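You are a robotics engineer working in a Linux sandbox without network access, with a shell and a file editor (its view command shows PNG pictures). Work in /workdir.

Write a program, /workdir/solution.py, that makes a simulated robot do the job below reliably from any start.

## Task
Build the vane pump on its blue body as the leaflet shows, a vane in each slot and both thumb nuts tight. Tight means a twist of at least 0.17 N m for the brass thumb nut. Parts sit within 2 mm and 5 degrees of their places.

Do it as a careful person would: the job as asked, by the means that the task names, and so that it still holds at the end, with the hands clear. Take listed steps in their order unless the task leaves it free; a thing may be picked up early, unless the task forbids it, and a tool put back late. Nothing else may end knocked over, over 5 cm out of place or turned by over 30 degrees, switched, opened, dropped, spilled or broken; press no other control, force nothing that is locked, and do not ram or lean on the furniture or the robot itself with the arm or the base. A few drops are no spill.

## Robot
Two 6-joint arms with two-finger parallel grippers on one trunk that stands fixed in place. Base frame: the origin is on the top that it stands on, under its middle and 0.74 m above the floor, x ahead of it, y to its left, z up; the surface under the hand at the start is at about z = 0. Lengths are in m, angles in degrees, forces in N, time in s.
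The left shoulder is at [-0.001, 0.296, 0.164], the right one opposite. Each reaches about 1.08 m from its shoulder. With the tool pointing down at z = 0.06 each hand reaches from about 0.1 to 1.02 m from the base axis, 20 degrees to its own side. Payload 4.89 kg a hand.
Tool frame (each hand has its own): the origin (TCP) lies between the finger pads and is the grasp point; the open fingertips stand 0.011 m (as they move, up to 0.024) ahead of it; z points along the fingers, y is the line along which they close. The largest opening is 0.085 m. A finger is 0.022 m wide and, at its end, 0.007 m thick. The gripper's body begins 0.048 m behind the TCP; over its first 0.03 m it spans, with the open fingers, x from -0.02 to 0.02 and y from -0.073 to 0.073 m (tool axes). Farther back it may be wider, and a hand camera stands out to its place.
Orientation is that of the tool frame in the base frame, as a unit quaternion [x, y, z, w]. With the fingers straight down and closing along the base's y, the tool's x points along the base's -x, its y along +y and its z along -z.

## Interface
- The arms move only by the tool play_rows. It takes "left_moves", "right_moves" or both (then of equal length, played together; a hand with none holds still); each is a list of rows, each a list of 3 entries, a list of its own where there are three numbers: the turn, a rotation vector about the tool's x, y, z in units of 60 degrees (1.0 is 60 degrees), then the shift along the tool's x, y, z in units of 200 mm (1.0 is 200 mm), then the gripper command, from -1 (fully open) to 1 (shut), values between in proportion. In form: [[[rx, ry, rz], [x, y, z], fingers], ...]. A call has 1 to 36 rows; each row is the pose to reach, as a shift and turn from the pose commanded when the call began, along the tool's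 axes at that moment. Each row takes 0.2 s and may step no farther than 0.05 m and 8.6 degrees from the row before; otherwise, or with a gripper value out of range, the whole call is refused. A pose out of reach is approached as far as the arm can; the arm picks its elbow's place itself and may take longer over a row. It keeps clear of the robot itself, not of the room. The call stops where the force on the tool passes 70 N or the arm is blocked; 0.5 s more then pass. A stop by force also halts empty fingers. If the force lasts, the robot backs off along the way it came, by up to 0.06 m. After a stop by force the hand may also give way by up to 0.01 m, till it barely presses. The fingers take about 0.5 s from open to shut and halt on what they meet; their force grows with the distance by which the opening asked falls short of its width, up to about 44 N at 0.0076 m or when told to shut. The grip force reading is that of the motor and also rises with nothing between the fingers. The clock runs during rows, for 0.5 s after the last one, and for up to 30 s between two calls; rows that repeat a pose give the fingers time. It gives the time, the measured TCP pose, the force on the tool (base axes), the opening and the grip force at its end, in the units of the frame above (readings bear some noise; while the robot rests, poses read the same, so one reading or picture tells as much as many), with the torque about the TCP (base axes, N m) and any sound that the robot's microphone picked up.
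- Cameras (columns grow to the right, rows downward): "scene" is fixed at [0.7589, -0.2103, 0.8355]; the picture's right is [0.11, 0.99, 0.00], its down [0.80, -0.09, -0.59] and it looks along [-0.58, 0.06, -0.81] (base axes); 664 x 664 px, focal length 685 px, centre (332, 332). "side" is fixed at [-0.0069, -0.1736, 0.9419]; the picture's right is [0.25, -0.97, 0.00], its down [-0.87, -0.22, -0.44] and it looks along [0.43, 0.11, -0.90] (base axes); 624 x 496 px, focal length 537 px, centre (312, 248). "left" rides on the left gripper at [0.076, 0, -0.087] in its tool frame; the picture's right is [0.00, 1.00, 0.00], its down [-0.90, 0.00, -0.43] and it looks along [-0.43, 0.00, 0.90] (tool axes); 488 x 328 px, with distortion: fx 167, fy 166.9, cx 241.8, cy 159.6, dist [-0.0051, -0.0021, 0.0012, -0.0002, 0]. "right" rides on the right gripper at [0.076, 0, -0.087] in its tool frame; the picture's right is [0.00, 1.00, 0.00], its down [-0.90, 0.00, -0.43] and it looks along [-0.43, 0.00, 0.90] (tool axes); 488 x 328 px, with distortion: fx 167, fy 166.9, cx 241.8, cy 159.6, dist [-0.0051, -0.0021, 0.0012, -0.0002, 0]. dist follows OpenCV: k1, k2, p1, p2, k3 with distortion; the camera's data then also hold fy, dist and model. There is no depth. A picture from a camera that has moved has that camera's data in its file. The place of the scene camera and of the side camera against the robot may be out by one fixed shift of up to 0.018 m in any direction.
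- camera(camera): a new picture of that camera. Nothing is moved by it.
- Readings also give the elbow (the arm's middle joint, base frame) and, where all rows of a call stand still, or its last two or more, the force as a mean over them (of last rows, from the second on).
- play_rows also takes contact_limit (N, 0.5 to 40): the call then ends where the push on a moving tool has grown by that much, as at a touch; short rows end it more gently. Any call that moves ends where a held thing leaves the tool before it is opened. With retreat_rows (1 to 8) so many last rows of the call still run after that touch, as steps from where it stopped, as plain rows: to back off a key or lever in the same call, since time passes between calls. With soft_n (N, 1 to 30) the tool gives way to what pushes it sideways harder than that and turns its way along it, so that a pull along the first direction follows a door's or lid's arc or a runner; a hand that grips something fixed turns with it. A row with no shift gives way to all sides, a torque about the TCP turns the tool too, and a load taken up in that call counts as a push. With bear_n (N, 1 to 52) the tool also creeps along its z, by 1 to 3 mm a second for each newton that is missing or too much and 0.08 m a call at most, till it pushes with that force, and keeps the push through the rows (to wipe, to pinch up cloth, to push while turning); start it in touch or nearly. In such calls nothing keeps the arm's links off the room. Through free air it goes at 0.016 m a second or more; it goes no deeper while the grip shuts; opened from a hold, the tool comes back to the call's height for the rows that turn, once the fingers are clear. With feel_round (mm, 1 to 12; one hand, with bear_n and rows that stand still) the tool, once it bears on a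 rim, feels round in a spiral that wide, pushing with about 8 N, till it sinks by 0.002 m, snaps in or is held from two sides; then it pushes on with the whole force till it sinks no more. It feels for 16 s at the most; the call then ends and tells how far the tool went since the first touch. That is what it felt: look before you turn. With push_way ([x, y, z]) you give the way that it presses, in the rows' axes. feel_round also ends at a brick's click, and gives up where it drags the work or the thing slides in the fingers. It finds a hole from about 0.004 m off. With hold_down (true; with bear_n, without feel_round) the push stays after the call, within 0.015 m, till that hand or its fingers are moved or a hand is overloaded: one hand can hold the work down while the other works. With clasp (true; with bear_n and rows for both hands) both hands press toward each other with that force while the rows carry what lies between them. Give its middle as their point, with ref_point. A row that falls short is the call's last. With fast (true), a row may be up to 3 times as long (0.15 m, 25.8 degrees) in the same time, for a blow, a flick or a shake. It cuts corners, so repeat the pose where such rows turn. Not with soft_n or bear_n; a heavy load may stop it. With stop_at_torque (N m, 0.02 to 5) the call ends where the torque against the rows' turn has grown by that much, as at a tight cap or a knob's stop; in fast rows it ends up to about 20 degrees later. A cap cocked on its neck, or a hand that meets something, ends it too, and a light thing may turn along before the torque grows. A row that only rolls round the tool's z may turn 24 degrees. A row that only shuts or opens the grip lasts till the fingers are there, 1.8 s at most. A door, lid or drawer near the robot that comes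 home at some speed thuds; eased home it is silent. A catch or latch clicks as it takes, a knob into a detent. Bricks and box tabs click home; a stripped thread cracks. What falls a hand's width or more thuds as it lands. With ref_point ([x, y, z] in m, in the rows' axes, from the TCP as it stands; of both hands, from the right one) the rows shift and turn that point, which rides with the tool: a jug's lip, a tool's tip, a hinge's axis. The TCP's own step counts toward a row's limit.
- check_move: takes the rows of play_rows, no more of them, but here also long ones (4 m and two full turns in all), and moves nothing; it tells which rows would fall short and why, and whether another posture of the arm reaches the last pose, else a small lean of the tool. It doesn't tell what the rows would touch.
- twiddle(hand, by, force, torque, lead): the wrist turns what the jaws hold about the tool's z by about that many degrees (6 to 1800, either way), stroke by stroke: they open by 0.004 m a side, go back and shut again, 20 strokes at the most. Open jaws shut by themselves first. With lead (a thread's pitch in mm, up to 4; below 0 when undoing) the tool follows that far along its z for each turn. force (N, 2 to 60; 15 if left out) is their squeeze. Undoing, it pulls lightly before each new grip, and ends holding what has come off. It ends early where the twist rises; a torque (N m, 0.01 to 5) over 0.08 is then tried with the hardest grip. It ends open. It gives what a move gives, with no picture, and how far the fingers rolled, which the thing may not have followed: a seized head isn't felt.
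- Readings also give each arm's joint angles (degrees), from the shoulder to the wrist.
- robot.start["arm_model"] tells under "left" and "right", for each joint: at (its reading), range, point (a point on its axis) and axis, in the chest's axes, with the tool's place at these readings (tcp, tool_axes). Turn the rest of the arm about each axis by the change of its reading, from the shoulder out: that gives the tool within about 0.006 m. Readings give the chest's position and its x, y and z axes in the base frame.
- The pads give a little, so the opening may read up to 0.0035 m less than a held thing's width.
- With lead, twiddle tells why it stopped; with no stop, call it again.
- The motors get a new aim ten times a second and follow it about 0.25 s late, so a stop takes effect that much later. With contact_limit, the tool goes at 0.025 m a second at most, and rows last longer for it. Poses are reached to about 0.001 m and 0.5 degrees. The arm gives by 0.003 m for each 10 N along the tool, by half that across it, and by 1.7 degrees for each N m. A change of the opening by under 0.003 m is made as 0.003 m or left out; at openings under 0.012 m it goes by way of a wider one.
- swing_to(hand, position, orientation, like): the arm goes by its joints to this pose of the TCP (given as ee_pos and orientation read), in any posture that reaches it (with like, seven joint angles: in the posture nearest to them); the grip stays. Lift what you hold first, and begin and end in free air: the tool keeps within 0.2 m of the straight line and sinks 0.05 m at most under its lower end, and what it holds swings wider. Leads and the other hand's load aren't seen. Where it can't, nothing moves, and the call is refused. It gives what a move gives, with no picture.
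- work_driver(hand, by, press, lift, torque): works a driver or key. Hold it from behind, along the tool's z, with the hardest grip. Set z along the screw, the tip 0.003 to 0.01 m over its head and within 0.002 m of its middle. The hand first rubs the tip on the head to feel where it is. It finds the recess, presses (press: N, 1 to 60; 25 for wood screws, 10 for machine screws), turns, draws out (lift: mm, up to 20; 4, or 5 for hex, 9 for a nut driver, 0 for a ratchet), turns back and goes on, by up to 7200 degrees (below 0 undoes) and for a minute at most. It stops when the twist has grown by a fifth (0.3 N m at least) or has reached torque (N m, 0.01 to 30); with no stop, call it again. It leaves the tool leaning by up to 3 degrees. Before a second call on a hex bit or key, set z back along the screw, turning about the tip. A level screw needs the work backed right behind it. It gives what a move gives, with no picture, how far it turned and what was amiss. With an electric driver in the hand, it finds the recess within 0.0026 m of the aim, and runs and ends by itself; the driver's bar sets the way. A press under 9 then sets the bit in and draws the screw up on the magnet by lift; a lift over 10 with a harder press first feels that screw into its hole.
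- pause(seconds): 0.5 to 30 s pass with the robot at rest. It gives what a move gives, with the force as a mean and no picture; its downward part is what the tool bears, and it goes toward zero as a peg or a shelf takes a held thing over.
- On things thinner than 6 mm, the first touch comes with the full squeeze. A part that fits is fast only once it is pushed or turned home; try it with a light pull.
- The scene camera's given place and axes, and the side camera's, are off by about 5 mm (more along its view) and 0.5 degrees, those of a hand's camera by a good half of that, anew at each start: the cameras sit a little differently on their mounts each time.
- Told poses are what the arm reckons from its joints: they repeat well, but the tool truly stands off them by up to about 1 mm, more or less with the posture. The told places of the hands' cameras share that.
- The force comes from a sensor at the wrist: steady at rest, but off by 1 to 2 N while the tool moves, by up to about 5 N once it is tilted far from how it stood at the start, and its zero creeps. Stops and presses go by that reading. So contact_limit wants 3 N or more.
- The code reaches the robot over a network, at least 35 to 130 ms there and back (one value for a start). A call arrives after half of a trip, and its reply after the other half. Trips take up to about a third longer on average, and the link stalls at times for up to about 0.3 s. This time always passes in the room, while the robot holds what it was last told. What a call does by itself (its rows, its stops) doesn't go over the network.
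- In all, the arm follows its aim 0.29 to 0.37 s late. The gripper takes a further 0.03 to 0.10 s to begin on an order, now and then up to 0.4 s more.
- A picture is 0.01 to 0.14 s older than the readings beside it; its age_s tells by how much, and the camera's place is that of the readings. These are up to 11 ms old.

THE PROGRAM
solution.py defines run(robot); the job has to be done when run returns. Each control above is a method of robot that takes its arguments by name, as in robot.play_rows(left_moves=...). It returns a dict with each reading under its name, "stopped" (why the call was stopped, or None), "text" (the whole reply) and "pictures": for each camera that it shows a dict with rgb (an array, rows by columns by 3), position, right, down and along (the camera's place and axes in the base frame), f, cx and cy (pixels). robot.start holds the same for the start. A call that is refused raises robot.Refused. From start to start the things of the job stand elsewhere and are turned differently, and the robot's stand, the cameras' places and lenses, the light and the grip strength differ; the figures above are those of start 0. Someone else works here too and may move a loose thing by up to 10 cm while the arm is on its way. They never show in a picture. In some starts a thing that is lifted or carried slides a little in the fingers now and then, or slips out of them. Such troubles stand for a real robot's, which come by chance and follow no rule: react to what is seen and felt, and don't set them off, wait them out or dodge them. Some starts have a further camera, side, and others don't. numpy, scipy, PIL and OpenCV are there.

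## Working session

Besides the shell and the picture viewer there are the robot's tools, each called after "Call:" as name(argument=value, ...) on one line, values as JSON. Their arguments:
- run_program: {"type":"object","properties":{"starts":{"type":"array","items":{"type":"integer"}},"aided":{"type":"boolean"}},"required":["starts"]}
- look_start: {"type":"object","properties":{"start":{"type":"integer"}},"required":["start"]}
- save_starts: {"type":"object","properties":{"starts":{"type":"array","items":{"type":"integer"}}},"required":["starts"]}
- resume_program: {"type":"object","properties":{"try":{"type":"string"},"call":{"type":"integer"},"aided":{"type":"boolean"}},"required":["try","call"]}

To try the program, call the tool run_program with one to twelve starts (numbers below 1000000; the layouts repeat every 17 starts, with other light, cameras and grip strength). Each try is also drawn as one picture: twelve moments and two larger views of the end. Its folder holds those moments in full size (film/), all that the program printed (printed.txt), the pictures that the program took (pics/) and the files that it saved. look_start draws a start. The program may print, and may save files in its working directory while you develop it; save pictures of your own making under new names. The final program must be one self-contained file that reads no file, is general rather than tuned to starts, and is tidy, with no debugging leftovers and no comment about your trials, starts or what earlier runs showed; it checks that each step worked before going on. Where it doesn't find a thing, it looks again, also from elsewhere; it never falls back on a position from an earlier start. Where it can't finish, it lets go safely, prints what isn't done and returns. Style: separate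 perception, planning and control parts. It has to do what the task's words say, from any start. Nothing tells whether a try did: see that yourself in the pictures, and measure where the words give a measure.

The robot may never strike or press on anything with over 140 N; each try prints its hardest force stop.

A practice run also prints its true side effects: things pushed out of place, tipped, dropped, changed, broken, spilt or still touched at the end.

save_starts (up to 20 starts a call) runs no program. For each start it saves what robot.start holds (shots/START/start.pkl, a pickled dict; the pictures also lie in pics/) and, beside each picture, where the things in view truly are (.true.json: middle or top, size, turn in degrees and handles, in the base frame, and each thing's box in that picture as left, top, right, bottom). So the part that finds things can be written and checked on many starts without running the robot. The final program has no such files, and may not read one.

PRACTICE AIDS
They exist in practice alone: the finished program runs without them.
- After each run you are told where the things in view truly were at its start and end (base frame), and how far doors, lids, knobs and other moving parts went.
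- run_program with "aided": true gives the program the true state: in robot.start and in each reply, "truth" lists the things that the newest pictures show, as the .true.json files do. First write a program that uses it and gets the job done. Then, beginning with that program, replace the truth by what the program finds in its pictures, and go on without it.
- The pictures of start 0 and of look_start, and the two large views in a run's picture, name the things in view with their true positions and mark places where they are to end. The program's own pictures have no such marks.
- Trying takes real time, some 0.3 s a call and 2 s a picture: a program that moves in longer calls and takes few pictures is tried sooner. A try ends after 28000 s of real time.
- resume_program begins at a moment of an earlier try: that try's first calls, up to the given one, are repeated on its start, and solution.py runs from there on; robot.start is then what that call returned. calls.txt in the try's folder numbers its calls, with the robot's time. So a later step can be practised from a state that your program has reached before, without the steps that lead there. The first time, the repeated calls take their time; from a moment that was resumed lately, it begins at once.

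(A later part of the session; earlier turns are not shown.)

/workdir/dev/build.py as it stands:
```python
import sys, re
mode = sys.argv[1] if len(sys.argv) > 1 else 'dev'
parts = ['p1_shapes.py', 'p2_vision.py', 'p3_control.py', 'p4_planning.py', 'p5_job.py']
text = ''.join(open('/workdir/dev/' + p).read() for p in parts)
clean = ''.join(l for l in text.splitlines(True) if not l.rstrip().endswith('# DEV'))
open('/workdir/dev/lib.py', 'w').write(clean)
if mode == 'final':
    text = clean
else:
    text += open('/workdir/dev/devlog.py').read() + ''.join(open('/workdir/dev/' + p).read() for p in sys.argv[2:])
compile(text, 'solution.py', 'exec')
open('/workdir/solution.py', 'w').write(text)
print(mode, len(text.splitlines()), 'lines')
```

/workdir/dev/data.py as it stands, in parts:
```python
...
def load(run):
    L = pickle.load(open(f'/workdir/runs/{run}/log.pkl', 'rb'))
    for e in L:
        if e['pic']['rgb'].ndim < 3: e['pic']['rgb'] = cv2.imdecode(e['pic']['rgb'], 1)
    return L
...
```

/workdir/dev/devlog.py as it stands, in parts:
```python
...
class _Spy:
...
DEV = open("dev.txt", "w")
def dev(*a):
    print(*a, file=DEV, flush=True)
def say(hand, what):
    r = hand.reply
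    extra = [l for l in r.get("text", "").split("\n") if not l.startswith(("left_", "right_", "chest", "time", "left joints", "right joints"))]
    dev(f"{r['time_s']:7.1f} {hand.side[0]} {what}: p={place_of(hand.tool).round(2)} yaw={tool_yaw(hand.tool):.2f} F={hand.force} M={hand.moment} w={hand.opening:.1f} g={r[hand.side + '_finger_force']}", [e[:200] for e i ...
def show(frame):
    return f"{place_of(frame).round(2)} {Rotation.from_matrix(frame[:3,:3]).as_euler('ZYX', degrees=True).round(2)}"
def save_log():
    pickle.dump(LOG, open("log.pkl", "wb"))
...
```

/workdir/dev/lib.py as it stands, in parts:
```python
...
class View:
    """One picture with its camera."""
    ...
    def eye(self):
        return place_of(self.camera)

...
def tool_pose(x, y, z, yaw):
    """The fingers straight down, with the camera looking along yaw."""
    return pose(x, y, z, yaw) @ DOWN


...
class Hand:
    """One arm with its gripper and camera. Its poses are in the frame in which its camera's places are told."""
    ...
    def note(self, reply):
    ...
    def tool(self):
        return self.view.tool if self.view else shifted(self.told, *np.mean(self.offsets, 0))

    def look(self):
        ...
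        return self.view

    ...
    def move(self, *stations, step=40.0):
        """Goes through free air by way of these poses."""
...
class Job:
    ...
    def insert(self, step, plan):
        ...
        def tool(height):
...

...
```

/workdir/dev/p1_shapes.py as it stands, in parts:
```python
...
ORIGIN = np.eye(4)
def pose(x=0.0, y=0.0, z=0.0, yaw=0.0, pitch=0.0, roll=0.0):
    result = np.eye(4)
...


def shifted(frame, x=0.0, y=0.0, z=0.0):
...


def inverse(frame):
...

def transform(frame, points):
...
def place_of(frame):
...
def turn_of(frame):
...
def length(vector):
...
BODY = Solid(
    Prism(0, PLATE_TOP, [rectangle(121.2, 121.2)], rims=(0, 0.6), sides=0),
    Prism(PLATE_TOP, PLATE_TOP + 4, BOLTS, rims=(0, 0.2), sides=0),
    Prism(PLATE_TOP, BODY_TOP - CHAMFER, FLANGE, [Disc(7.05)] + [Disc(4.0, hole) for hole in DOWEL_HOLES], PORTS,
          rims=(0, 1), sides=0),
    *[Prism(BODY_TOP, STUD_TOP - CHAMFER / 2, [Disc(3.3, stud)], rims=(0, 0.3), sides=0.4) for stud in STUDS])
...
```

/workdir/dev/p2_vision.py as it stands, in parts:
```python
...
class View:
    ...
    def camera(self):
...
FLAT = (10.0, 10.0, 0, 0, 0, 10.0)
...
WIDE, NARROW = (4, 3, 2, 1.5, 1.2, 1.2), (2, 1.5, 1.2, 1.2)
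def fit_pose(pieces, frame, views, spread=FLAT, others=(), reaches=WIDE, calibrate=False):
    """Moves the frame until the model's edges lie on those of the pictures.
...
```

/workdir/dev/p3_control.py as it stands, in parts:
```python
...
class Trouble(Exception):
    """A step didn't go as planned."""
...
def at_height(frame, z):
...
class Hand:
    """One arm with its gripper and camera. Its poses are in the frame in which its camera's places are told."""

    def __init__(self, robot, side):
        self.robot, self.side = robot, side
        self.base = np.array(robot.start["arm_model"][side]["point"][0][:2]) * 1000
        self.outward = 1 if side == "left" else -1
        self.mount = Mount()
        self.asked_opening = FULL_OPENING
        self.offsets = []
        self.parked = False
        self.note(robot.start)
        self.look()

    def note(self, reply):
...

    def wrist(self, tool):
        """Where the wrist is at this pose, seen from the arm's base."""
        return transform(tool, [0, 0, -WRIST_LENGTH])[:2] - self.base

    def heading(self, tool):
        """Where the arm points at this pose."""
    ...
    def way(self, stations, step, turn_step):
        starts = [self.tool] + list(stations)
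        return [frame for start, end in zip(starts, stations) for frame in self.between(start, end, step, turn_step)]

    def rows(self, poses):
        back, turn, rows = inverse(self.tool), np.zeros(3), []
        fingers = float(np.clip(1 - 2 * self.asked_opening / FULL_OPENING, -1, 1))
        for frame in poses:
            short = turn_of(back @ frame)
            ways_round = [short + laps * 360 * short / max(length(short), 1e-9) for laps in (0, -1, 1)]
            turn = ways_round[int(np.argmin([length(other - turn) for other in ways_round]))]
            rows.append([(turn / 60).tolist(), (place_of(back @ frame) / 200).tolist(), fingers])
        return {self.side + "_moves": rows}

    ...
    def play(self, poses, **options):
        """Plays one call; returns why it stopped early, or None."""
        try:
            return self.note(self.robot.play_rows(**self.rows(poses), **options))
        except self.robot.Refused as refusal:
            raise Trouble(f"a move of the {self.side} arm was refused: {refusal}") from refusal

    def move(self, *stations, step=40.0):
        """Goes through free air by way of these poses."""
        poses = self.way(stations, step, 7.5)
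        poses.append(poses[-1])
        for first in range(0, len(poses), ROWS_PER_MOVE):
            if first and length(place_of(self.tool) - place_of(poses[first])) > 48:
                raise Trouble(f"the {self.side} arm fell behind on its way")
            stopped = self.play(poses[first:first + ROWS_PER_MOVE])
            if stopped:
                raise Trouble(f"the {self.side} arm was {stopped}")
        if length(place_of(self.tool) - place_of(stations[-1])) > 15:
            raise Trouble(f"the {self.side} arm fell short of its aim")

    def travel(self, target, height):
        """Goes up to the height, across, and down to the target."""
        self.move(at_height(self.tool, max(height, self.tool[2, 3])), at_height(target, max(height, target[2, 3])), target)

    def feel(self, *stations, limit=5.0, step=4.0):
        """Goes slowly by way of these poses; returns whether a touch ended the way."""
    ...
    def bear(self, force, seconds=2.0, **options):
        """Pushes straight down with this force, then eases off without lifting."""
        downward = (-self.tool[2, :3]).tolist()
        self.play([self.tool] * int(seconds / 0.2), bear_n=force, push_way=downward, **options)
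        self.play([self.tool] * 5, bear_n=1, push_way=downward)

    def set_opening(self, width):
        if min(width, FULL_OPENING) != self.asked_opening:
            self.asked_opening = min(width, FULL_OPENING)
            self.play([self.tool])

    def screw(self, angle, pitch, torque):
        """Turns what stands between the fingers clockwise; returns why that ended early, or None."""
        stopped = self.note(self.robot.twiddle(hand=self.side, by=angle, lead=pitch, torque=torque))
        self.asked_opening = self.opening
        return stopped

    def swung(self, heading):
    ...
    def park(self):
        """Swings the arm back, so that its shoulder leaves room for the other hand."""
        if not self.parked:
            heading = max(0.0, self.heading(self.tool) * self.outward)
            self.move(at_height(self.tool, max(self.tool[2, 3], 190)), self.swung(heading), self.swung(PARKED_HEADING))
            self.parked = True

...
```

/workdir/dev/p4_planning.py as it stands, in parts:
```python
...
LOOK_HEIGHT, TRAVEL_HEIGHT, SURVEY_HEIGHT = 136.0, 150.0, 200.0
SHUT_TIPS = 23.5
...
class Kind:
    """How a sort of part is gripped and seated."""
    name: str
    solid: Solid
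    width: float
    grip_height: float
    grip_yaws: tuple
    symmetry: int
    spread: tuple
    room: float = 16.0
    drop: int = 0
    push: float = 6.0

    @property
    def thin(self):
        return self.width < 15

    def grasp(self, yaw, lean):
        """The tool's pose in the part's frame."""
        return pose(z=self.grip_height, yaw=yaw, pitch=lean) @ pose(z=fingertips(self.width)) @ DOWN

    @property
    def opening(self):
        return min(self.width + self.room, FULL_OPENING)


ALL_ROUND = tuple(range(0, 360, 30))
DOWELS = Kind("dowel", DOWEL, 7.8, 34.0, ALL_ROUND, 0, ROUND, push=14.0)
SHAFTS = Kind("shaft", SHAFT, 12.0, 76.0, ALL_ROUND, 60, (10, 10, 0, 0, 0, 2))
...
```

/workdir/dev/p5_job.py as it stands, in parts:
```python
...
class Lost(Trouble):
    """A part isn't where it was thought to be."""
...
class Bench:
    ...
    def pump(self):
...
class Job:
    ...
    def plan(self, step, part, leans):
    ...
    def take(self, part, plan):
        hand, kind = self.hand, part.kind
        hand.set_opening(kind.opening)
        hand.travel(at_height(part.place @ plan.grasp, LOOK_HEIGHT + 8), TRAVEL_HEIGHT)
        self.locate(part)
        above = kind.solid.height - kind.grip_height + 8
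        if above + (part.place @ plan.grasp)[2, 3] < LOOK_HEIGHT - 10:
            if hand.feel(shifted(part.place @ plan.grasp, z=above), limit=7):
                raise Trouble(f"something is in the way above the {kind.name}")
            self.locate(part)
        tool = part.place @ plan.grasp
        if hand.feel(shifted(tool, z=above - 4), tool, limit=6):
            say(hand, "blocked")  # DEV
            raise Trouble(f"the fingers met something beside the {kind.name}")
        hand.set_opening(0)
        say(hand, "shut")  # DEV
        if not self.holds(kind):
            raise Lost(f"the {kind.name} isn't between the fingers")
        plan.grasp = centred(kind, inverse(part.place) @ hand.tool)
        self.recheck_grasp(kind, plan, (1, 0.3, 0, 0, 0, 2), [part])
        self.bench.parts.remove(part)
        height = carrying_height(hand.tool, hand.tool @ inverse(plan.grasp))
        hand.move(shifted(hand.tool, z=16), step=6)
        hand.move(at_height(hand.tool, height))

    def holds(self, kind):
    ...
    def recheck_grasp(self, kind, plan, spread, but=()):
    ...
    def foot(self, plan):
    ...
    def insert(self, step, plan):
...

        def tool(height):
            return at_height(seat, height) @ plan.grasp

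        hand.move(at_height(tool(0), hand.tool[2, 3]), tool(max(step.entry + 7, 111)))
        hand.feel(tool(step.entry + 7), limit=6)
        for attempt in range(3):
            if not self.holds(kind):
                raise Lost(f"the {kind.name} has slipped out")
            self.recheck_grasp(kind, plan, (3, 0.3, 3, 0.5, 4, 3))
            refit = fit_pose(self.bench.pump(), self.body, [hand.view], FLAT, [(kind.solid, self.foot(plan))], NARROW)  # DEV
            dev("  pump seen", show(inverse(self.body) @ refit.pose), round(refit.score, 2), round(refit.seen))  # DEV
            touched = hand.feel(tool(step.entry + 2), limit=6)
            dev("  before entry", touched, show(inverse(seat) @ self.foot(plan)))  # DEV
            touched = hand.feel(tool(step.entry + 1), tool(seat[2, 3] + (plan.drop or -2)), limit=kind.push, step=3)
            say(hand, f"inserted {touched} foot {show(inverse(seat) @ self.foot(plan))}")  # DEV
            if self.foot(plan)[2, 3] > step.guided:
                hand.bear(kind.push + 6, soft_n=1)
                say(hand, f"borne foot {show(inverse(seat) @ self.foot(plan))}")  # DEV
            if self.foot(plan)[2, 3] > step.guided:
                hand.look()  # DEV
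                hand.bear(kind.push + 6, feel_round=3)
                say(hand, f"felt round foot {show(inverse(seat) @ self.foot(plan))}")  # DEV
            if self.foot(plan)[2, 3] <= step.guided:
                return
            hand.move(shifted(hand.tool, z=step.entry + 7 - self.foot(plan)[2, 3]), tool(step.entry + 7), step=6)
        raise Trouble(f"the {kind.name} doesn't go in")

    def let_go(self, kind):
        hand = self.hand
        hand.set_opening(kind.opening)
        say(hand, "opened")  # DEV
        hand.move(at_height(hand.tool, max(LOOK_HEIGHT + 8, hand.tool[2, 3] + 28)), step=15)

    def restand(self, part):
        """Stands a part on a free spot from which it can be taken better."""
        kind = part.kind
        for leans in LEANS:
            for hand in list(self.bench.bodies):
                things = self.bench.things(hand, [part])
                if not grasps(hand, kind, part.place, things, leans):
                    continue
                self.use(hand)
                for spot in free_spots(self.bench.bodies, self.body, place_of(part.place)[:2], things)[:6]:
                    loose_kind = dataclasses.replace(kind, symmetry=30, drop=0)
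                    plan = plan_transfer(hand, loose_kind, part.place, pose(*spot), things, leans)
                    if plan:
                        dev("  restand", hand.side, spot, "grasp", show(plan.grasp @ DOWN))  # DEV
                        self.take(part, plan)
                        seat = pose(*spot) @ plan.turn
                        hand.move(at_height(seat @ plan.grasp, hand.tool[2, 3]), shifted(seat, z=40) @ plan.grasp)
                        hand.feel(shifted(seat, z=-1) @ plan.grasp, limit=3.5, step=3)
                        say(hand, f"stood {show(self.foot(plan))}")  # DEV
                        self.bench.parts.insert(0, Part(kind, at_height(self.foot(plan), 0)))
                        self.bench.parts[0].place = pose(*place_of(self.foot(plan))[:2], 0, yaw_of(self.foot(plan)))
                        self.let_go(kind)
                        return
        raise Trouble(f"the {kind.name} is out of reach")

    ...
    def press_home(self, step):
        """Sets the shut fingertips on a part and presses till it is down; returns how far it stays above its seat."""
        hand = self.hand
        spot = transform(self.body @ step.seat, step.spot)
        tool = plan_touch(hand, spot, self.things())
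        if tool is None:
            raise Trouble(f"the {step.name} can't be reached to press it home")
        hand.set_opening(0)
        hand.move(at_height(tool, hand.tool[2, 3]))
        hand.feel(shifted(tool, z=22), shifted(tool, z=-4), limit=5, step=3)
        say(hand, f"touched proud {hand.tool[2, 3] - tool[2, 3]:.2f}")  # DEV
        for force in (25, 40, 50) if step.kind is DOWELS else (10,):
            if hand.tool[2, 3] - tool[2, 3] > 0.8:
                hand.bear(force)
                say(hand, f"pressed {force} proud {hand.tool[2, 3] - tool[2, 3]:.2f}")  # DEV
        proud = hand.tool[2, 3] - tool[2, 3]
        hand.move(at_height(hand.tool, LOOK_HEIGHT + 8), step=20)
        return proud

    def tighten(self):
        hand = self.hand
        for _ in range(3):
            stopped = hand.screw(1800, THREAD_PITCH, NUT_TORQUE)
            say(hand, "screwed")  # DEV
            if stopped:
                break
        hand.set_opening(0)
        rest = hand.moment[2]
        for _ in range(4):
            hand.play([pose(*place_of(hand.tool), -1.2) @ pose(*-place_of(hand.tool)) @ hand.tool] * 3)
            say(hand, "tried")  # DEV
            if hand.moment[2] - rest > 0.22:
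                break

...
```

```bash
cd /workdir/runs; cut -c1-330 021_start1/dev.txt | grep -v "^\[{"; cut -c1-330 021_start2/dev.txt | grep -v "^\[{" | tail -18
```

```text
calibrated left 6 [290.13 -44.48   0.  ] [-90.1   0.    0. ] 0.77 [ 3.4199  2.0268  3.3335 -0.0024  0.0037 -0.0009]
kit [ 311.92 -203.75    0.  ] [-96.14   0.     0.  ] 0.76
found rotor [(array([181., 241.]), 0.91), (array([ 252., -517.]), 0.37), (array([ 347., -518.]), 0.35)]
found cover [(array([411., 154.]), 0.83), (array([274.,  85.]), 0.37), (array([293.,  85.]), 0.27)]
found cam ring [(array([278.,  83.]), 0.79), (array([273., 102.]), 0.27), (array([ 246., -526.]), 0.25)]
found thumb nut [(array([ 243., -322.]), 0.93), (array([ 465., -132.]), 0.92), (array([ 349., -529.]), 0.43)]
found thumb nut [(array([ 243., -322.]), 0.96), (array([ 465., -132.]), 0.92), (array([ 349., -529.]), 0.43)]
calibrated right 6 [289.2  -46.13   0.  ] [-90.07   0.     0.  ] 0.77 [ 3.2972 -1.5251  2.4618 -0.0038  0.0045  0.0019]
== dowel 1 0
  plan right grasp [ 0.    0.   58.47] [150.  -0.   0.] turn -30 drop 0
  located 25 [ 356.39 -162.97    5.  ] [-96.03   0.     0.  ] 0.64 460 T d=[0.6 1.  0. ] yaw=0 tilt=0
  located 26 [ 356.32 -162.58    5.  ] [-95.93   0.     0.  ] 0.63 447 T d=[0.7 0.6 0. ] yaw=-0 tilt=0
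  160.7 r shut: p=[ 356.58 -163.14   63.05] yaw=54.00 F=[0.  0.2 0.6] M=[-0.04  0.01 -0.02] w=8.0 g=29.9 
  in hand 27 [-0.06 -0.02 -0.  ] [0. 0. 0.] 0.54 8 T d=[1.2 0.9 0.2] yaw=-0 tilt=0
  in hand 28 [1.01 0.06 0.72] [0.  0.4 0.1] 0.63 14 T d=[ 1.   1.3 -0.1] yaw=0 tilt=0
  pump seen [-0.18 -0.02  0.  ] [0.07 0.   0.  ] 0.73 394
  before entry False [ 0.59  0.99 16.52] [ 0.04 -0.28 -0.14]
  173.0 r inserted True foot [-0.93 -0.16  9.72] [0.04 0.37 0.03]: p=[331.93 -30.17  93.77] yaw=29.91 F=[ 1.4  1.  -4.4] M=[ 0.   -0.16  0.01] w=8.0 g=29.9 ["stopped in row 6 (right hand): the force on the tool changed by as much as was asked; the commanded pose now lies on the row's line, as far along as the tool got"]
  174.5 r opened: p=[332.03 -30.07  93.77] yaw=29.91 F=[-0.3  0.3  0.8] M=[-0.07 -0.03  0.01] w=23.6 g=0.1 
  182.9 r touched proud 9.67: p=[332.63 -30.87 107.17] yaw=44.77 F=[-0.1  0.1  0.5] M=[-0.02 -0.01  0.  ] w=0.0 g=23.9 ["stopped in row 16 (right hand): the force on the tool changed by as much as was asked; the commanded pose now lies on the row's line, as far along as the tool got"]
  187.3 r pressed 25 proud 4.87: p=[332.13 -31.47 102.37] yaw=44.77 F=[-0.5 -0.2  0.5] M=[ 0.02 -0.05 -0.01] w=0.0 g=24.4 
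  191.7 r pressed 40 proud 4.47: p=[332.43 -31.07 101.97] yaw=44.77 F=[-0.1  0.5  0.9] M=[-0.06 -0.05  0.  ] w=0.0 g=23.7 
  196.1 r pressed 50 proud 4.07: p=[332.33 -31.27 101.57] yaw=44.77 F=[-0.3  0.9  0.4] M=[-0.12 -0.06  0.01] w=0.0 g=24.1 
  inspected 29 [-0.05 -0.11  0.  ] [-0.  0.  0.] 0.34 26 T d=[1.9 2.6 4. ] yaw=0 tilt=4
  199.1 r TROUBLE the dowel 1 stands 4.1 mm above its seat: p=[331.92 -31.25 143.26] yaw=44.81 F=[-0.3  0.  -0.1] M=[-0.02 -0.05 -0.01] w=85.2 g=0.1 
calibrated right 6 [289.48 154.97   0.  ] [-89.78   0.     0.  ] 0.73 [ 1.3116  0.5074  2.4083  0.0073  0.0018 -0.0023]
== dowel 1 0
  plan right grasp [ 0.    0.   58.47] [150.  -0.   0.] turn 0 drop 0
  located 25 [258.54  56.15   5.  ] [-93.71   0.     0.  ] 0.62 459 T d=[ 0.5 -0.2  0. ] yaw=-0 tilt=0
  located 26 [258.62  56.4    5.  ] [-93.73   0.     0.  ] 0.61 447 T d=[ 0.4 -0.4  0. ] yaw=-0 tilt=0
  168.2 r shut: p=[259.01  57.05  62.99] yaw=56.21 F=[ 0.2 -0.4  0.6] M=[ 0.07  0.   -0.01] w=7.9 g=31.6 
  in hand 27 [-0.22  0.03  0.  ] [-0.  0.  0.] 0.37 8 T d=[ 0.6 -0.8 -0.3] yaw=-0 tilt=0
  in hand 28 [-0.26  0.03 -0.7 ] [-0.   -1.24  0.03] 0.38 15 T d=[ 0.9  0.2 -0.1] yaw=-0 tilt=0
  pump seen [-0.22 -0.18  0.  ] [-0.11  0.    0.  ] 0.73 386
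  before entry False [ 0.77 -0.2  16.07] [ 0.11 -0.1  -0.24]
  181.2 r inserted True foot [-1.68  1.41  8.16] [0.01 0.24 0.36]: p=[333.68 172.82  92.15] yaw=60.16 F=[ 0.5 -0.2  1.3] M=[0.13 0.01 0.02] w=7.9 g=31.7 ["stopped in row 8 (right hand): the force on the tool changed by as much as was asked; the commanded pose now lies on the row's line, as far along as the tool got"]
  182.3 r opened: p=[333.68 172.82  92.15] yaw=60.16 F=[ 0.  -0.5  0.7] M=[0.07 0.   0.  ] w=23.6 g=0.1 
  190.5 r touched proud 8.95: p=[332.18 170.72 106.45] yaw=59.75 F=[ 0.3 -0.1  0.8] M=[0.09 0.   0.  ] w=0.0 g=26.0 ["stopped in row 16 (right hand): the force on the tool changed by as much as was asked; the commanded pose now lies on the row's line, as far along as the tool got"]
  195.0 r pressed 25 proud 8.25: p=[332.38 170.62 105.75] yaw=59.75 F=[ 0.  -0.3  1. ] M=[ 0.04  0.02 -0.01] w=0.0 g=21.7 
  199.5 r pressed 40 proud 7.55: p=[332.78 171.02 105.05] yaw=59.75 F=[0.6 0.4 2.9] M=[ 0.09 -0.07 -0.01] w=0.0 g=22.2 
  204.0 r pressed 50 proud 7.05: p=[332.08 171.02 104.55] yaw=59.75 F=[ 0.4 -0.3  0.8] M=[ 0.05 -0.03 -0.01] w=0.0 g=25.9 
  inspected 29 [0.11 0.12 0.  ] [-0.  0.  0.] 0.36 26 T d=[1.7 1.3 6. ] yaw=-0 tilt=6
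  206.7 r TROUBLE the dowel 1 stands 7.1 mm above its seat: p=[331.84 170.43 143.21] yaw=59.65 F=[0.2 0.  0. ] M=[ 0.01  0.02 -0.02] w=85.2 g=0.1 
```

```bash
cd /workdir; grep -n camera runs/021_start1/calls.txt | sed -n '22,30p'; cat > dev/e5.py <<'EOF'


def run(robot):
    robot = _Spy(robot)
    R = Hand(robot, "right")
    R.mount.error = np.array([3.2972, -1.5251, 2.4618, -0.0038, 0.0045, 0.0019]); R.mount.calibrated = True
    body = pose(289.2, -46.13, 0, -90.07)
    R.move(tool_pose(331, -30, 135, 30))
    R.look()
    cmd = R.tool.copy()
    def go(steps, **k):
        nonlocal cmd
        rows = [[[0, 0, 0], [s / 200 for s in st], -1] for st in steps]
        R.note(robot.play_rows(right_moves=rows, **k))
        cmd = cmd @ pose(*steps[-1])
        told = R.told.copy()
        v = R.look()
        f = fit_pose([(BODY, ORIGIN)], body, [v], (3, 3, 0, 0, 0, 1), (), NARROW)
        seen = body @ inverse(f.pose) @ v.tool
        e = lambda t: np.r_[place_of(inverse(cmd) @ t), turn_of(inverse(cmd) @ t)].round(2)
        dev(steps[-1], len(steps), k, "told", e(told), "cam", e(v.tool), "seen", e(seen)[[0, 1, 5]], R.reply["stopped"])
    for k in ({}, {"contact_limit": 6}):
        for _ in range(3):
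            go([(0, 0, 4), (0, 0, 8), (0, 0, 8)], **k)
            go([(0, 0, -4), (0, 0, -8), (0, 0, -8)], **k)
        go([(0, 0, 0)] * 3, **k)
        go([(0.6, 0, 0)] * 2, **k)
        go([(0, 0.6, 0)] * 2, **k)
        go([(-0.6, -0.6, 0)] * 2, **k)
    save_log()
EOF
python dev/build.py dev e5.py
```

```text
77:77 140.1 s camera
80:80 141.6 s camera
83:83 145.7 s camera
86:86 147.2 s camera
91:91 153.1 s camera
93:93 157.2 s camera
96:96 160.8 s camera
101:101 169.9 s camera
118:118 199.2 s camera
dev 1372 lines
```

Call:
resume_program(try="021_start1", call=86)

```text
start 1: the program ran to its end; ended at 179 s after 43 calls; force stops 0; side effects: none; picture: runs/022_start1/film.png
truly, at the start (base frame, m): pump dowel middle [0.357, -0.162, 0.029], turned 174.0 degrees; pump dowel middle [0.348, -0.257, 0.029], turned 174.0 degrees; hex drive shaft middle [0.353, -0.209, 0.053], turned -96.0 degrees; slotted rotor middle [0.181, 0.24, 0.013], turned 112.0 degrees; carbon vane middle [0.272, -0.153, 0.018], turned -96.0 degrees; carbon vane middle [0.267, -0.2, 0.018], turned -96.0 degrees; carbon vane middle [0.262, -0.248, 0.018], turned -96.0 degrees; carbon vane middle [0.31, -0.157, 0.018], turned -96.0 degrees; carbon vane middle [0.305, -0.204, 0.018], turned -96.0 degrees; carbon vane middle [0.3, -0.252, 0.018], turned -96.0 degrees; black cam ring middle [0.28, 0.082, 0.013], turned -87.0 degrees; pump cover middle [0.413, 0.153, 0.013], turned -105.0 degrees; brass thumb nut middle [0.243, -0.322, 0.011], turned -144.0 degrees; brass thumb nut middle [0.464, -0.133, 0.011], turned 158.0 degrees; vane pump leaflet middle [0.607, -0.061, 0.133], turned -88.0 degrees; bright steel gear middle [0.35, -0.44, 0.006], turned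 -91.0 degrees
truly, at the end (base frame, m): pump dowel middle [0.357, -0.162, 0.029], turned 174.0 degrees; pump dowel middle [0.348, -0.257, 0.029], turned 174.0 degrees; hex drive shaft middle [0.353, -0.209, 0.053], turned -96.0 degrees; slotted rotor middle [0.181, 0.24, 0.013], turned 112.0 degrees; carbon vane middle [0.272, -0.153, 0.018], turned -96.0 degrees; carbon vane middle [0.267, -0.2, 0.018], turned -96.0 degrees; carbon vane middle [0.262, -0.248, 0.018], turned -96.0 degrees; carbon vane middle [0.31, -0.157, 0.018], turned -96.0 degrees; carbon vane middle [0.305, -0.204, 0.018], turned -96.0 degrees; carbon vane middle [0.3, -0.252, 0.018], turned -96.0 degrees; black cam ring middle [0.28, 0.082, 0.013], turned -87.0 degrees; pump cover middle [0.413, 0.153, 0.013], turned -105.0 degrees; brass thumb nut middle [0.243, -0.322, 0.011], turned -144.0 degrees; brass thumb nut middle [0.464, -0.133, 0.011], turned 158.0 degrees; vane holder middle [0.313, -0.205, 0.007], turned -96.0 degrees; vane pump leaflet middle [0.607, -0.061, 0.133], turned -88.0 degrees
```

```bash
cd /workdir/runs; cat $(ls -d 022*)/dev.txt | cut -c1-260
```

```text
(0, 0, 8) 3 {} told [-1.05  0.24 -0.71  0.05 -0.01 -0.01] cam [-0.25 -0.03 -0.63 -0.01 -0.02 -0.06] seen [-0.11  0.   -0.02] None
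(0, 0, -8) 3 {} told [-0.88  0.23  0.39  0.05 -0.01 -0.01] cam [-0.38 -0.16  0.07  0.01 -0.02 -0.04] seen [-0.17  0.13 -0.1 ] None
(0, 0, 8) 3 {} told [-1.06  0.24 -0.51  0.05 -0.01 -0.01] cam [-0.44 -0.05 -0.51 -0.01 -0.   -0.06] seen [-0.34 -0.    0.  ] None
(0, 0, -8) 3 {} told [-1.19  0.17  0.09  0.05 -0.01 -0.01] cam [-0.53  0.13  0.07 -0.   -0.02 -0.05] seen [-0.32  0.13 -0.06] None
(0, 0, 8) 3 {} told [-1.16  0.41 -0.41  0.05 -0.01 -0.01] cam [-0.25  0.15 -0.42 -0.   -0.01 -0.04] seen [-0.5   0.13 -0.05] None
(0, 0, -8) 3 {} told [-1.29  0.34  0.29  0.05 -0.01 -0.01] cam [-0.6   0.09 -0.02 -0.01 -0.01 -0.05] seen [-0.5   0.12 -0.04] None
(0, 0, 0) 3 {} told [-1.29  0.34  0.29  0.05 -0.01 -0.01] cam [-0.61  0.09 -0.02 -0.01 -0.02 -0.05] seen [-0.5   0.11 -0.02] None
(0.6, 0, 0) 2 {} told [-0.85  0.14  0.19  0.05 -0.01 -0.01] cam [-0.11 -0.22 -0.02 -0.01 -0.01 -0.04] seen [-0.17 -0.22  0.07] None
(0, 0.6, 0) 2 {} told [-0.68  0.45 -0.7   0.05 -0.01 -0.01] cam [ 0.14  0.15 -0.92  0.01 -0.02 -0.06] seen [ 0.15  0.33 -0.06] None
(-0.6, -0.6, 0) 2 {} told [-1.19  0.17 -0.51  0.05 -0.01 -0.01] cam [-0.59 -0.13 -0.92 -0.01 -0.01 -0.06] seen [-0.51  0.18 -0.06] None
(0, 0, 8) 3 {'contact_limit': 6} told [-1.55  0.29 -0.42  0.05 -0.01 -0.01] cam [-0.6  -0.05 -0.83  0.01 -0.02 -0.06] seen [-0.66  0.05  0.06] None
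(0, 0, -8) 3 {'contact_limit': 6} told [-1.25  0.48 -0.21  0.05 -0.01 -0.01] cam [-0.42  0.16 -0.52 -0.01 -0.01 -0.03] seen [-0.38  0.1  -0.03] None
(0, 0, 8) 3 {'contact_limit': 6} told [-1.55  0.29 -0.02  0.05 -0.01 -0.01] cam [-0.76 -0.03 -0.05  0.   -0.03 -0.04] seen [-0.66  0.14 -0.  ] None
(0, 0, -8) 3 {'contact_limit': 6} told [-1.56  0.41 -0.52  0.05 -0.01 -0.01] cam [-0.61  0.07 -0.73  0.01 -0.02 -0.05] seen [-0.6   0.26 -0.07] None
(0, 0, 8) 3 {'contact_limit': 6} told [-0.77 -0.06 -0.41  0.05 -0.01 -0.01] cam [-0.03 -0.03 -0.43 -0.01 -0.03 -0.05] seen [ 0.16 -0.16  0.02] None
(0, 0, -8) 3 {'contact_limit': 6} told [-1.    0.05 -0.61  0.05 -0.01 -0.01] cam [-0.24 -0.17 -0.83 -0.01 -0.02 -0.04] seen [-0.11  0.05 -0.1 ] None
(0, 0, 0) 3 {'contact_limit': 6} told [-1.08 -0.   -0.61  0.05 -0.01 -0.01] cam [-0.25 -0.17 -0.84 -0.01 -0.03 -0.04] seen [-0.11  0.01 -0.05] None
(0.6, 0, 0) 2 {'contact_limit': 6} told [-1.68 -0.   -0.61  0.05 -0.01 -0.01] cam [-0.85 -0.17 -0.84 -0.01 -0.03 -0.04] seen [-0.74  0.02 -0.07] None
(0, 0.6, 0) 2 {'contact_limit': 6} told [-1.35  0.4  -0.51  0.05 -0.01 -0.01] cam [-0.39  0.28 -0.8  -0.   -0.01 -0.04] seen [-0.53  0.4  -0.05] None
(-0.6, -0.6, 0) 2 {'contact_limit': 6} told [-1.14  0.08 -0.41  0.05 -0.01 -0.01] cam [-0.33  0.01 -0.72 -0.   -0.02 -0.05] seen [-0.15  0.04 -0.09] None
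```

```bash
cd /workdir; python - <<'EOF'
import sys; sys.path.insert(0,'dev')
import pickle, numpy as np
from lib import *
np.set_printoptions(suppress=True,linewidth=200,precision=2)
for s in range(17):
    st=pickle.load(open(f'shots/{s}/start.pkl','rb')); out=[]
    for side in ('left','right'):
        t=np.eye(4); t[:3,:3]=Rotation.from_quat(st[side+'_orientation']).as_matrix(); t[:3,3]=np.array(st[side+'_ee_pos'])*1000
        v=View(st['pictures'][side]); d=inverse(t)@v.tool
        out.append(np.r_[place_of(d),turn_of(d)])
    print(s,*out, st['pictures']['left']['f'])
EOF
cat > dev/e5.py <<'EOF'


def run(robot):
    robot = _Spy(robot)
    R = Hand(robot, "right")
    R.mount.error = np.array([3.2972, -1.5251, 2.4618, -0.0038, 0.0045, 0.0019]); R.mount.calibrated = True
    body = pose(289.2, -46.13, 0, -90.07)
    for x, y, yaw in [(331, -30, 30), (331, -30, 120), (331, -30, 200), (331, -30, 30), (331, -30, -60), (250, -60, -60), (250, -60, 30), (250, -60, 120), (400, -200, 120), (400, -200, 30), (300, 200, 30), (300, 200, 120)]:
        R.move(tool_pose(x, y, 140, yaw))
        told = R.told.copy()
        v = R.look()
        f = fit_pose([(BODY, ORIGIN)], body, [v], (3, 3, 0, 0, 0, 1), (), NARROW)
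        seen = body @ inverse(f.pose) @ v.tool
        dev(x, y, yaw, "cam-told world", (place_of(v.tool) - place_of(told)).round(2), "tool", place_of(inverse(told) @ v.tool).round(2), turn_of(inverse(told) @ v.tool).round(2), "seen-cam", (place_of(seen) - place_of(v.tool)).round(2), round(f.score, 2))
    save_log()
EOF
python dev/build.py dev e5.py
```

```text
0 [-0.09  0.23  0.49  0.04  0.07 -0.01] [-0.65 -0.49 -0.28  0.07  0.05  0.06] 167.0
1 [-0.35  0.17  0.81 -0.01  0.05 -0.08] [ 0.65 -0.69 -0.02  0.02  0.02 -0.03] 167.0
2 [-0.36 -0.27  0.6  -0.01  0.04  0.05] [ 0.59  0.18 -0.05 -0.09 -0.04  0.05] 167.0
3 [ 0.23  0.26  0.67  0.12  0.05 -0.06] [-0.2  -0.91 -0.15  0.06  0.04 -0.1 ] 167.0
4 [ 0.24  0.08  0.79 -0.03  0.11 -0.03] [-0.75  0.86 -0.21 -0.06  0.06  0.02] 167.0
5 [-0.45  0.46  0.4  -0.05  0.   -0.06] [ 0.45 -0.56 -0.32 -0.07  0.02 -0.11] 167.0
6 [ 0.01 -0.06  0.65 -0.08  0.04 -0.02] [ 0.36  0.88 -0.11 -0.1   0.02 -0.1 ] 167.0
7 [ 0.3   0.37  0.66  0.03 -0.03 -0.01] [-0.84 -0.39 -0.28 -0.02 -0.06  0.01] 167.0
8 [ 0.1   0.31  1.02 -0.1   0.17 -0.08] [-0.38 -0.08  0.04 -0.07  0.18 -0.01] 167.0
9 [-0.15  0.52  0.92 -0.09 -0.02 -0.1 ] [-0.66 -0.67 -0.21 -0.03 -0.01  0.01] 167.0
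10 [ 0.02  0.05  0.39  0.05 -0.08  0.05] [-1.21  0.24 -0.07  0.01 -0.09  0.04] 167.0
11 [ 0.17 -0.36  1.04  0.09 -0.01  0.07] [-0.15  0.98 -0.3   0.04  0.    0.01] 167.0
12 [-0.13 -0.37  0.23  0.   -0.05  0.05] [ 0.02  0.89 -0.12 -0.04 -0.09  0.06] 167.0
13 [ 0.84  0.47  1.    0.04 -0.08 -0.04] [-0.78 -0.91 -0.42  0.05 -0.09 -0.04] 167.0
14 [ 0.4  -0.16  0.74 -0.03  0.03 -0.11] [-0.5   0.89 -0.36  0.01  0.03 -0.08] 167.0
15 [ 0.4   0.27  0.76 -0.1  -0.03 -0.09] [-0.91  0.63 -0.15 -0.1  -0.04 -0.06] 167.0
16 [-0.39 -0.17  0.86  0.02  0.08 -0.09] [ 1.17 -0.09 -0.28 -0.01  0.01  0.  ] 167.0
dev 1357 lines
```

Call:
resume_program(try="021_start1", call=86)

```text
start 1: the program ran to its end; ended at 190 s after 26 calls; force stops 0; side effects: none; picture: runs/023_start1/film.png
truly, at the start (base frame, m): pump dowel middle [0.357, -0.162, 0.029], turned 174.0 degrees; pump dowel middle [0.348, -0.257, 0.029], turned 174.0 degrees; hex drive shaft middle [0.353, -0.209, 0.053], turned -96.0 degrees; slotted rotor middle [0.181, 0.24, 0.013], turned 112.0 degrees; carbon vane middle [0.272, -0.153, 0.018], turned -96.0 degrees; carbon vane middle [0.267, -0.2, 0.018], turned -96.0 degrees; carbon vane middle [0.262, -0.248, 0.018], turned -96.0 degrees; carbon vane middle [0.31, -0.157, 0.018], turned -96.0 degrees; carbon vane middle [0.305, -0.204, 0.018], turned -96.0 degrees; carbon vane middle [0.3, -0.252, 0.018], turned -96.0 degrees; black cam ring middle [0.28, 0.082, 0.013], turned -87.0 degrees; pump cover middle [0.413, 0.153, 0.013], turned -105.0 degrees; brass thumb nut middle [0.243, -0.322, 0.011], turned -144.0 degrees; brass thumb nut middle [0.464, -0.133, 0.011], turned 158.0 degrees; vane pump leaflet middle [0.607, -0.061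, 0.133], turned -88.0 degrees; bright steel gear middle [0.35, -0.44, 0.006], turned -91.0 degrees
truly, at the end (base frame, m): pump dowel middle [0.357, -0.162, 0.029], turned 174.0 degrees; pump dowel middle [0.348, -0.257, 0.029], turned 174.0 degrees; hex drive shaft middle [0.353, -0.209, 0.053], turned -96.0 degrees; slotted rotor middle [0.181, 0.24, 0.013], turned 112.0 degrees; carbon vane middle [0.272, -0.153, 0.018], turned -96.0 degrees; carbon vane middle [0.267, -0.2, 0.018], turned -96.0 degrees; carbon vane middle [0.262, -0.248, 0.018], turned -96.0 degrees; carbon vane middle [0.31, -0.157, 0.018], turned -96.0 degrees; carbon vane middle [0.305, -0.204, 0.018], turned -96.0 degrees; carbon vane middle [0.3, -0.252, 0.018], turned -96.0 degrees; black cam ring middle [0.28, 0.082, 0.013], turned -87.0 degrees; pump cover middle [0.413, 0.153, 0.013], turned -105.0 degrees; brass thumb nut middle [0.243, -0.322, 0.011], turned -144.0 degrees; brass thumb nut middle [0.464, -0.133, 0.011], turned 158.0 degrees; vane pump leaflet middle [0.607, -0.061, 0.133], turned -88.0 degrees; vane holder middle [0.313, -0.205, 0.007], turned -96.0 degrees
```

```bash
cd /workdir/runs; cat $(ls -d 023*)/dev.txt | cut -c1-260
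```

```text
331 -30 30 cam-told world [-0.81 -0.38  0.38] tool [ 0.89  0.08 -0.38] [ 0.07 -0.02 -0.04] seen-cam [ 0.14 -0.05  0.  ] 0.76
331 -30 120 cam-told world [-0.62 -0.49  0.24] tool [ 0.12  0.78 -0.24] [ 0.04  0.04 -0.02] seen-cam [ 0.33 -0.5   0.  ] 0.81
331 -30 200 cam-told world [-0.93 -0.47  0.01] tool [-1.03  0.12 -0.01] [0.01 0.01 0.03] seen-cam [ 0.67 -0.14  0.  ] 0.82
331 -30 30 cam-told world [-0.58 -0.54  0.1 ] tool [ 0.77 -0.18 -0.11] [-0.02 -0.06  0.07] seen-cam [-0.1   0.12  0.  ] 0.76
331 -30 -60 cam-told world [-0.63 -0.67  0.02] tool [-0.27 -0.88 -0.02] [-0.    0.05 -0.06] seen-cam [0.05 0.5  0.  ] 0.73
250 -60 -60 cam-told world [-0.59 -0.58  0.18] tool [-0.2  -0.8  -0.18] [0.04 0.06 0.04] seen-cam [-0.07  0.42  0.  ] 0.79
250 -60 30 cam-told world [-0.86 -0.5   0.45] tool [ 1.   -0.01 -0.45] [ 0.04 -0.06 -0.03] seen-cam [-0.15  0.11  0.  ] 0.77
250 -60 120 cam-told world [-0.84 -0.68  0.04] tool [ 0.17  1.07 -0.05] [-0.07  0.03  0.05] seen-cam [-0.03 -0.15  0.  ] 0.83
400 -200 120 cam-told world [-0.65 -0.64  0.09] tool [ 0.22  0.89 -0.08] [ 0.03 -0.03  0.04] seen-cam [ 0.6  -0.44  0.  ] 0.77
400 -200 30 cam-told world [-0.9  -0.57  0.13] tool [ 1.07 -0.05 -0.13] [ 0.05 -0.01 -0.02] seen-cam [ 0.39 -1.08  0.  ] 0.73
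300 200 30 cam-told world [-0.37 -0.86  0.4 ] tool [ 0.75 -0.56 -0.4 ] [-0.07  0.   -0.11] seen-cam [-0.1   1.42  0.  ] 0.63
300 200 120 cam-told world [-0.89 -0.68  0.33] tool [ 0.15  1.11 -0.33] [-0.04  0.03  0.08] seen-cam [ 1.26 -0.65  0.  ] 0.67
```

```bash
cd /workdir/dev && python - <<'EOF'
s=open('p3_control.py').read()
s=s.replace('''        self.note(robot.start)
        self.look()
''','''        self.note(robot.start)
        self.aim = self.look().tool
''')
s=s.replace('''    """One arm with its gripper and camera. Its poses are in the frame in which its camera's places are told."""''',
'''    """One arm with its gripper and camera. Its poses are in the frame in which its camera's places are told.

    tool is where the hand stands and aim is where it was sent; the two differ a little at every stop.
    """''')
s=s.replace('''    def wrist(self, tool):''','''    def follow(self, sent):
        """Keeps the aim where the hand was sent, unless the hand has ended somewhere else."""
        miss, turn = place_of(self.tool) - place_of(sent), turn_of(self.tool @ inverse(sent))
        across, down = (0.25 if length(part) < 1.3 else 1.0 for part in (miss[:2], miss[2]))
        self.aim = shifted(sent, *(miss * [across, across, down]))
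        if length(turn) > 0.9:
            self.aim[:3, :3] = self.tool[:3, :3]

    def unturned(self, tool, point):
        """The pose that puts a point of the hand where tool would, sparing the wrist a turn that is too small to make."""
        if length(turn_of(tool @ inverse(self.tool))) > 1.0:
            return tool
        return shifted(self.aim, *(transform(tool, point) - self.tool[:3, :3] @ point - place_of(self.aim)))

    def wrist(self, tool):''')
s=s.replace("starts = [self.tool] + list(stations)","starts = [self.aim] + list(stations)")
s=s.replace("back, turn, rows = inverse(self.tool), np.zeros(3), []","back, turn, rows = inverse(self.aim), np.zeros(3), []")
s=s.replace("rows.append([(turn / 60).tolist(), (place_of(back @ frame) / 200).tolist(), fingers])","rows.append([(turn / 60).round(7).tolist(), (place_of(back @ frame) / 200).round(7).tolist(), fingers])")
s=s.replace('''        try:
            return self.note(self.robot.play_rows(**self.rows(poses), **options))
        except self.robot.Refused as refusal:
            raise Trouble(f"a move of the {self.side} arm was refused: {refusal}") from refusal
''','''        try:
            stopped = self.note(self.robot.play_rows(**self.rows(poses), **options))
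        except self.robot.Refused as refusal:
            raise Trouble(f"a move of the {self.side} arm was refused: {refusal}") from refusal
        self.follow(poses[-1])
        return stopped
''')
s=s.replace("if first and length(place_of(self.tool) - place_of(poses[first])) > 48:","if first and length(place_of(self.aim) - place_of(poses[first])) > 48:")
s=s.replace('''        self.move(at_height(self.tool, max(height, self.tool[2, 3])), at_height(target, max(height, target[2, 3])), target)
''','''        self.move(at_height(self.aim, max(height, self.aim[2, 3])), at_height(target, max(height, target[2, 3])), target)

    def rise(self, by, step=15.0):
        if by > 0.5:
            self.move(shifted(self.aim, z=by), step=step)

    def rise_to(self, height, step=30.0):
        self.rise(height - self.aim[2, 3], step)
''')
s=s.replace('''        downward = (-self.tool[2, :3]).tolist()
        self.play([self.tool] * int(seconds / 0.2), bear_n=force, push_way=downward, **options)
        self.play([self.tool] * 5, bear_n=1, push_way=downward)
''','''        downward = (-self.aim[2, :3]).round(5).tolist()
        self.play([self.aim] * round(seconds / 0.2), bear_n=force, push_way=downward, **options)
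        say(self, f"    bearing {force}")  # DEV
        self.play([self.aim] * 6, bear_n=1, push_way=downward)
''')
s=s.replace("self.play([self.tool])","self.play([self.aim])")
s=s.replace('''        self.asked_opening = self.opening
        return stopped''','''        self.asked_opening = self.opening
        self.follow(self.aim)
        return stopped''')
s=s.replace('''heading = max(0.0, self.heading(self.tool) * self.outward)
            self.move(at_height(self.tool, max(self.tool[2, 3], 190))''','''heading = max(0.0, self.heading(self.aim) * self.outward)
            self.move(at_height(self.aim, max(self.aim[2, 3], 190))''')
open('p3_control.py','w').write(s)

s=open('p5_job.py').read()
s=s.replace('''        tool = part.place @ plan.grasp
        if hand.feel(shifted(tool, z=above - 4), tool, limit=6):''','''        tool = hand.unturned(part.place @ plan.grasp, np.array([0, 0, SHUT_TIPS]))
        if hand.feel(shifted(tool, z=above - 4), tool, limit=6):''')
s=s.replace('''        hand.move(shifted(hand.tool, z=16), step=6)
        hand.move(at_height(hand.tool, height))''','''        hand.rise(16, step=6)
        hand.rise_to(height)''')
a=s.index("        def tool(height):"); b=s.index("    def restand")
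s=s[:a]+'''        def tool(height):
            return hand.unturned(at_height(seat, height) @ plan.grasp, place_of(inverse(plan.grasp)))

        above = at_height(seat, 111) @ plan.grasp
        hand.move(at_height(above, hand.aim[2, 3]), above)
        hand.feel(tool(step.entry + 7), limit=6)
        for attempt in range(3):
            if not self.holds(kind):
                raise Lost(f"the {kind.name} has slipped out")
            self.recheck_grasp(kind, plan, (3, 0.3, 3, 0.5, 4, 3))
            refit = fit_pose(self.bench.pump(), self.body, [hand.view], FLAT, [(kind.solid, self.foot(plan))], NARROW)  # DEV
            dev("  pump seen", show(inverse(self.body) @ refit.pose), round(refit.score, 2), round(refit.seen))  # DEV
            touched = hand.feel(tool(step.entry + 2), limit=6)
            dev("  before entry", touched, show(inverse(seat) @ self.foot(plan)))  # DEV
            if kind is DOWELS:
                hand.bear(20, 3.0)
            else:
                touched = hand.feel(tool(step.entry + 1), tool(seat[2, 3] + (plan.drop or -2)), limit=6, step=3)
            say(hand, f"inserted {touched} foot {show(inverse(seat) @ self.foot(plan))}")  # DEV
            if self.foot(plan)[2, 3] > step.guided:
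                hand.look()  # DEV
                hand.bear(10, soft_n=1)
                say(hand, f"borne foot {show(inverse(seat) @ self.foot(plan))}")  # DEV
            if self.foot(plan)[2, 3] > step.guided:
                hand.look()  # DEV
                hand.bear(12, feel_round=3)
                say(hand, f"felt round foot {show(inverse(seat) @ self.foot(plan))}")  # DEV
            if self.foot(plan)[2, 3] <= step.guided:
                return
            hand.rise(step.entry + 7 - self.foot(plan)[2, 3], step=6)
            hand.move(tool(step.entry + 7))
        raise Trouble(f"the {kind.name} doesn't go in")

    def let_go(self, kind):
        hand = self.hand
        hand.set_opening(kind.opening)
        say(hand, "opened")  # DEV
        hand.rise_to(max(LOOK_HEIGHT + 8, hand.aim[2, 3] + 28), step=15)

'''+s[b:]
s=s.replace("hand.move(at_height(seat @ plan.grasp, hand.tool[2, 3]), shifted","hand.move(at_height(seat @ plan.grasp, hand.aim[2, 3]), shifted")
a=s.index("        hand.move(at_height(tool, hand.tool[2, 3]))"); b=s.index("    def tighten")
s=s[:a]+'''        hand.move(at_height(tool, hand.aim[2, 3]))
        tool = hand.unturned(tool, np.array([0, 0, SHUT_TIPS]))
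        if not hand.feel(shifted(tool, z=16 if step.kind is DOWELS else 3), limit=5):
            hand.bear(6, 1.6)
        say(hand, f"touched proud {hand.tool[2, 3] - tool[2, 3]:.2f}")  # DEV
        for force in (25, 40, 50) if step.kind is DOWELS else (10,):
            if hand.tool[2, 3] - tool[2, 3] > 0.6:
                hand.bear(force)
                say(hand, f"pressed {force} proud {hand.tool[2, 3] - tool[2, 3]:.2f}")  # DEV
        proud = hand.tool[2, 3] - tool[2, 3]
        hand.rise_to(LOOK_HEIGHT + 8)
        return proud

'''+s[b:]
s=s.replace("hand.play([pose(*place_of(hand.tool), -1.2) @ pose(*-place_of(hand.tool)) @ hand.tool] * 3)","hand.play([hand.aim @ pose(yaw=1.2)] * 3)")
open('p5_job.py','w').write(s)
s=open('p4_planning.py').read()
s=s.replace("    push: float = 6.0\n","").replace(", push=14.0","")
open('p4_planning.py','w').write(s)
EOF
python build.py
```

```text
dev 1377 lines
```

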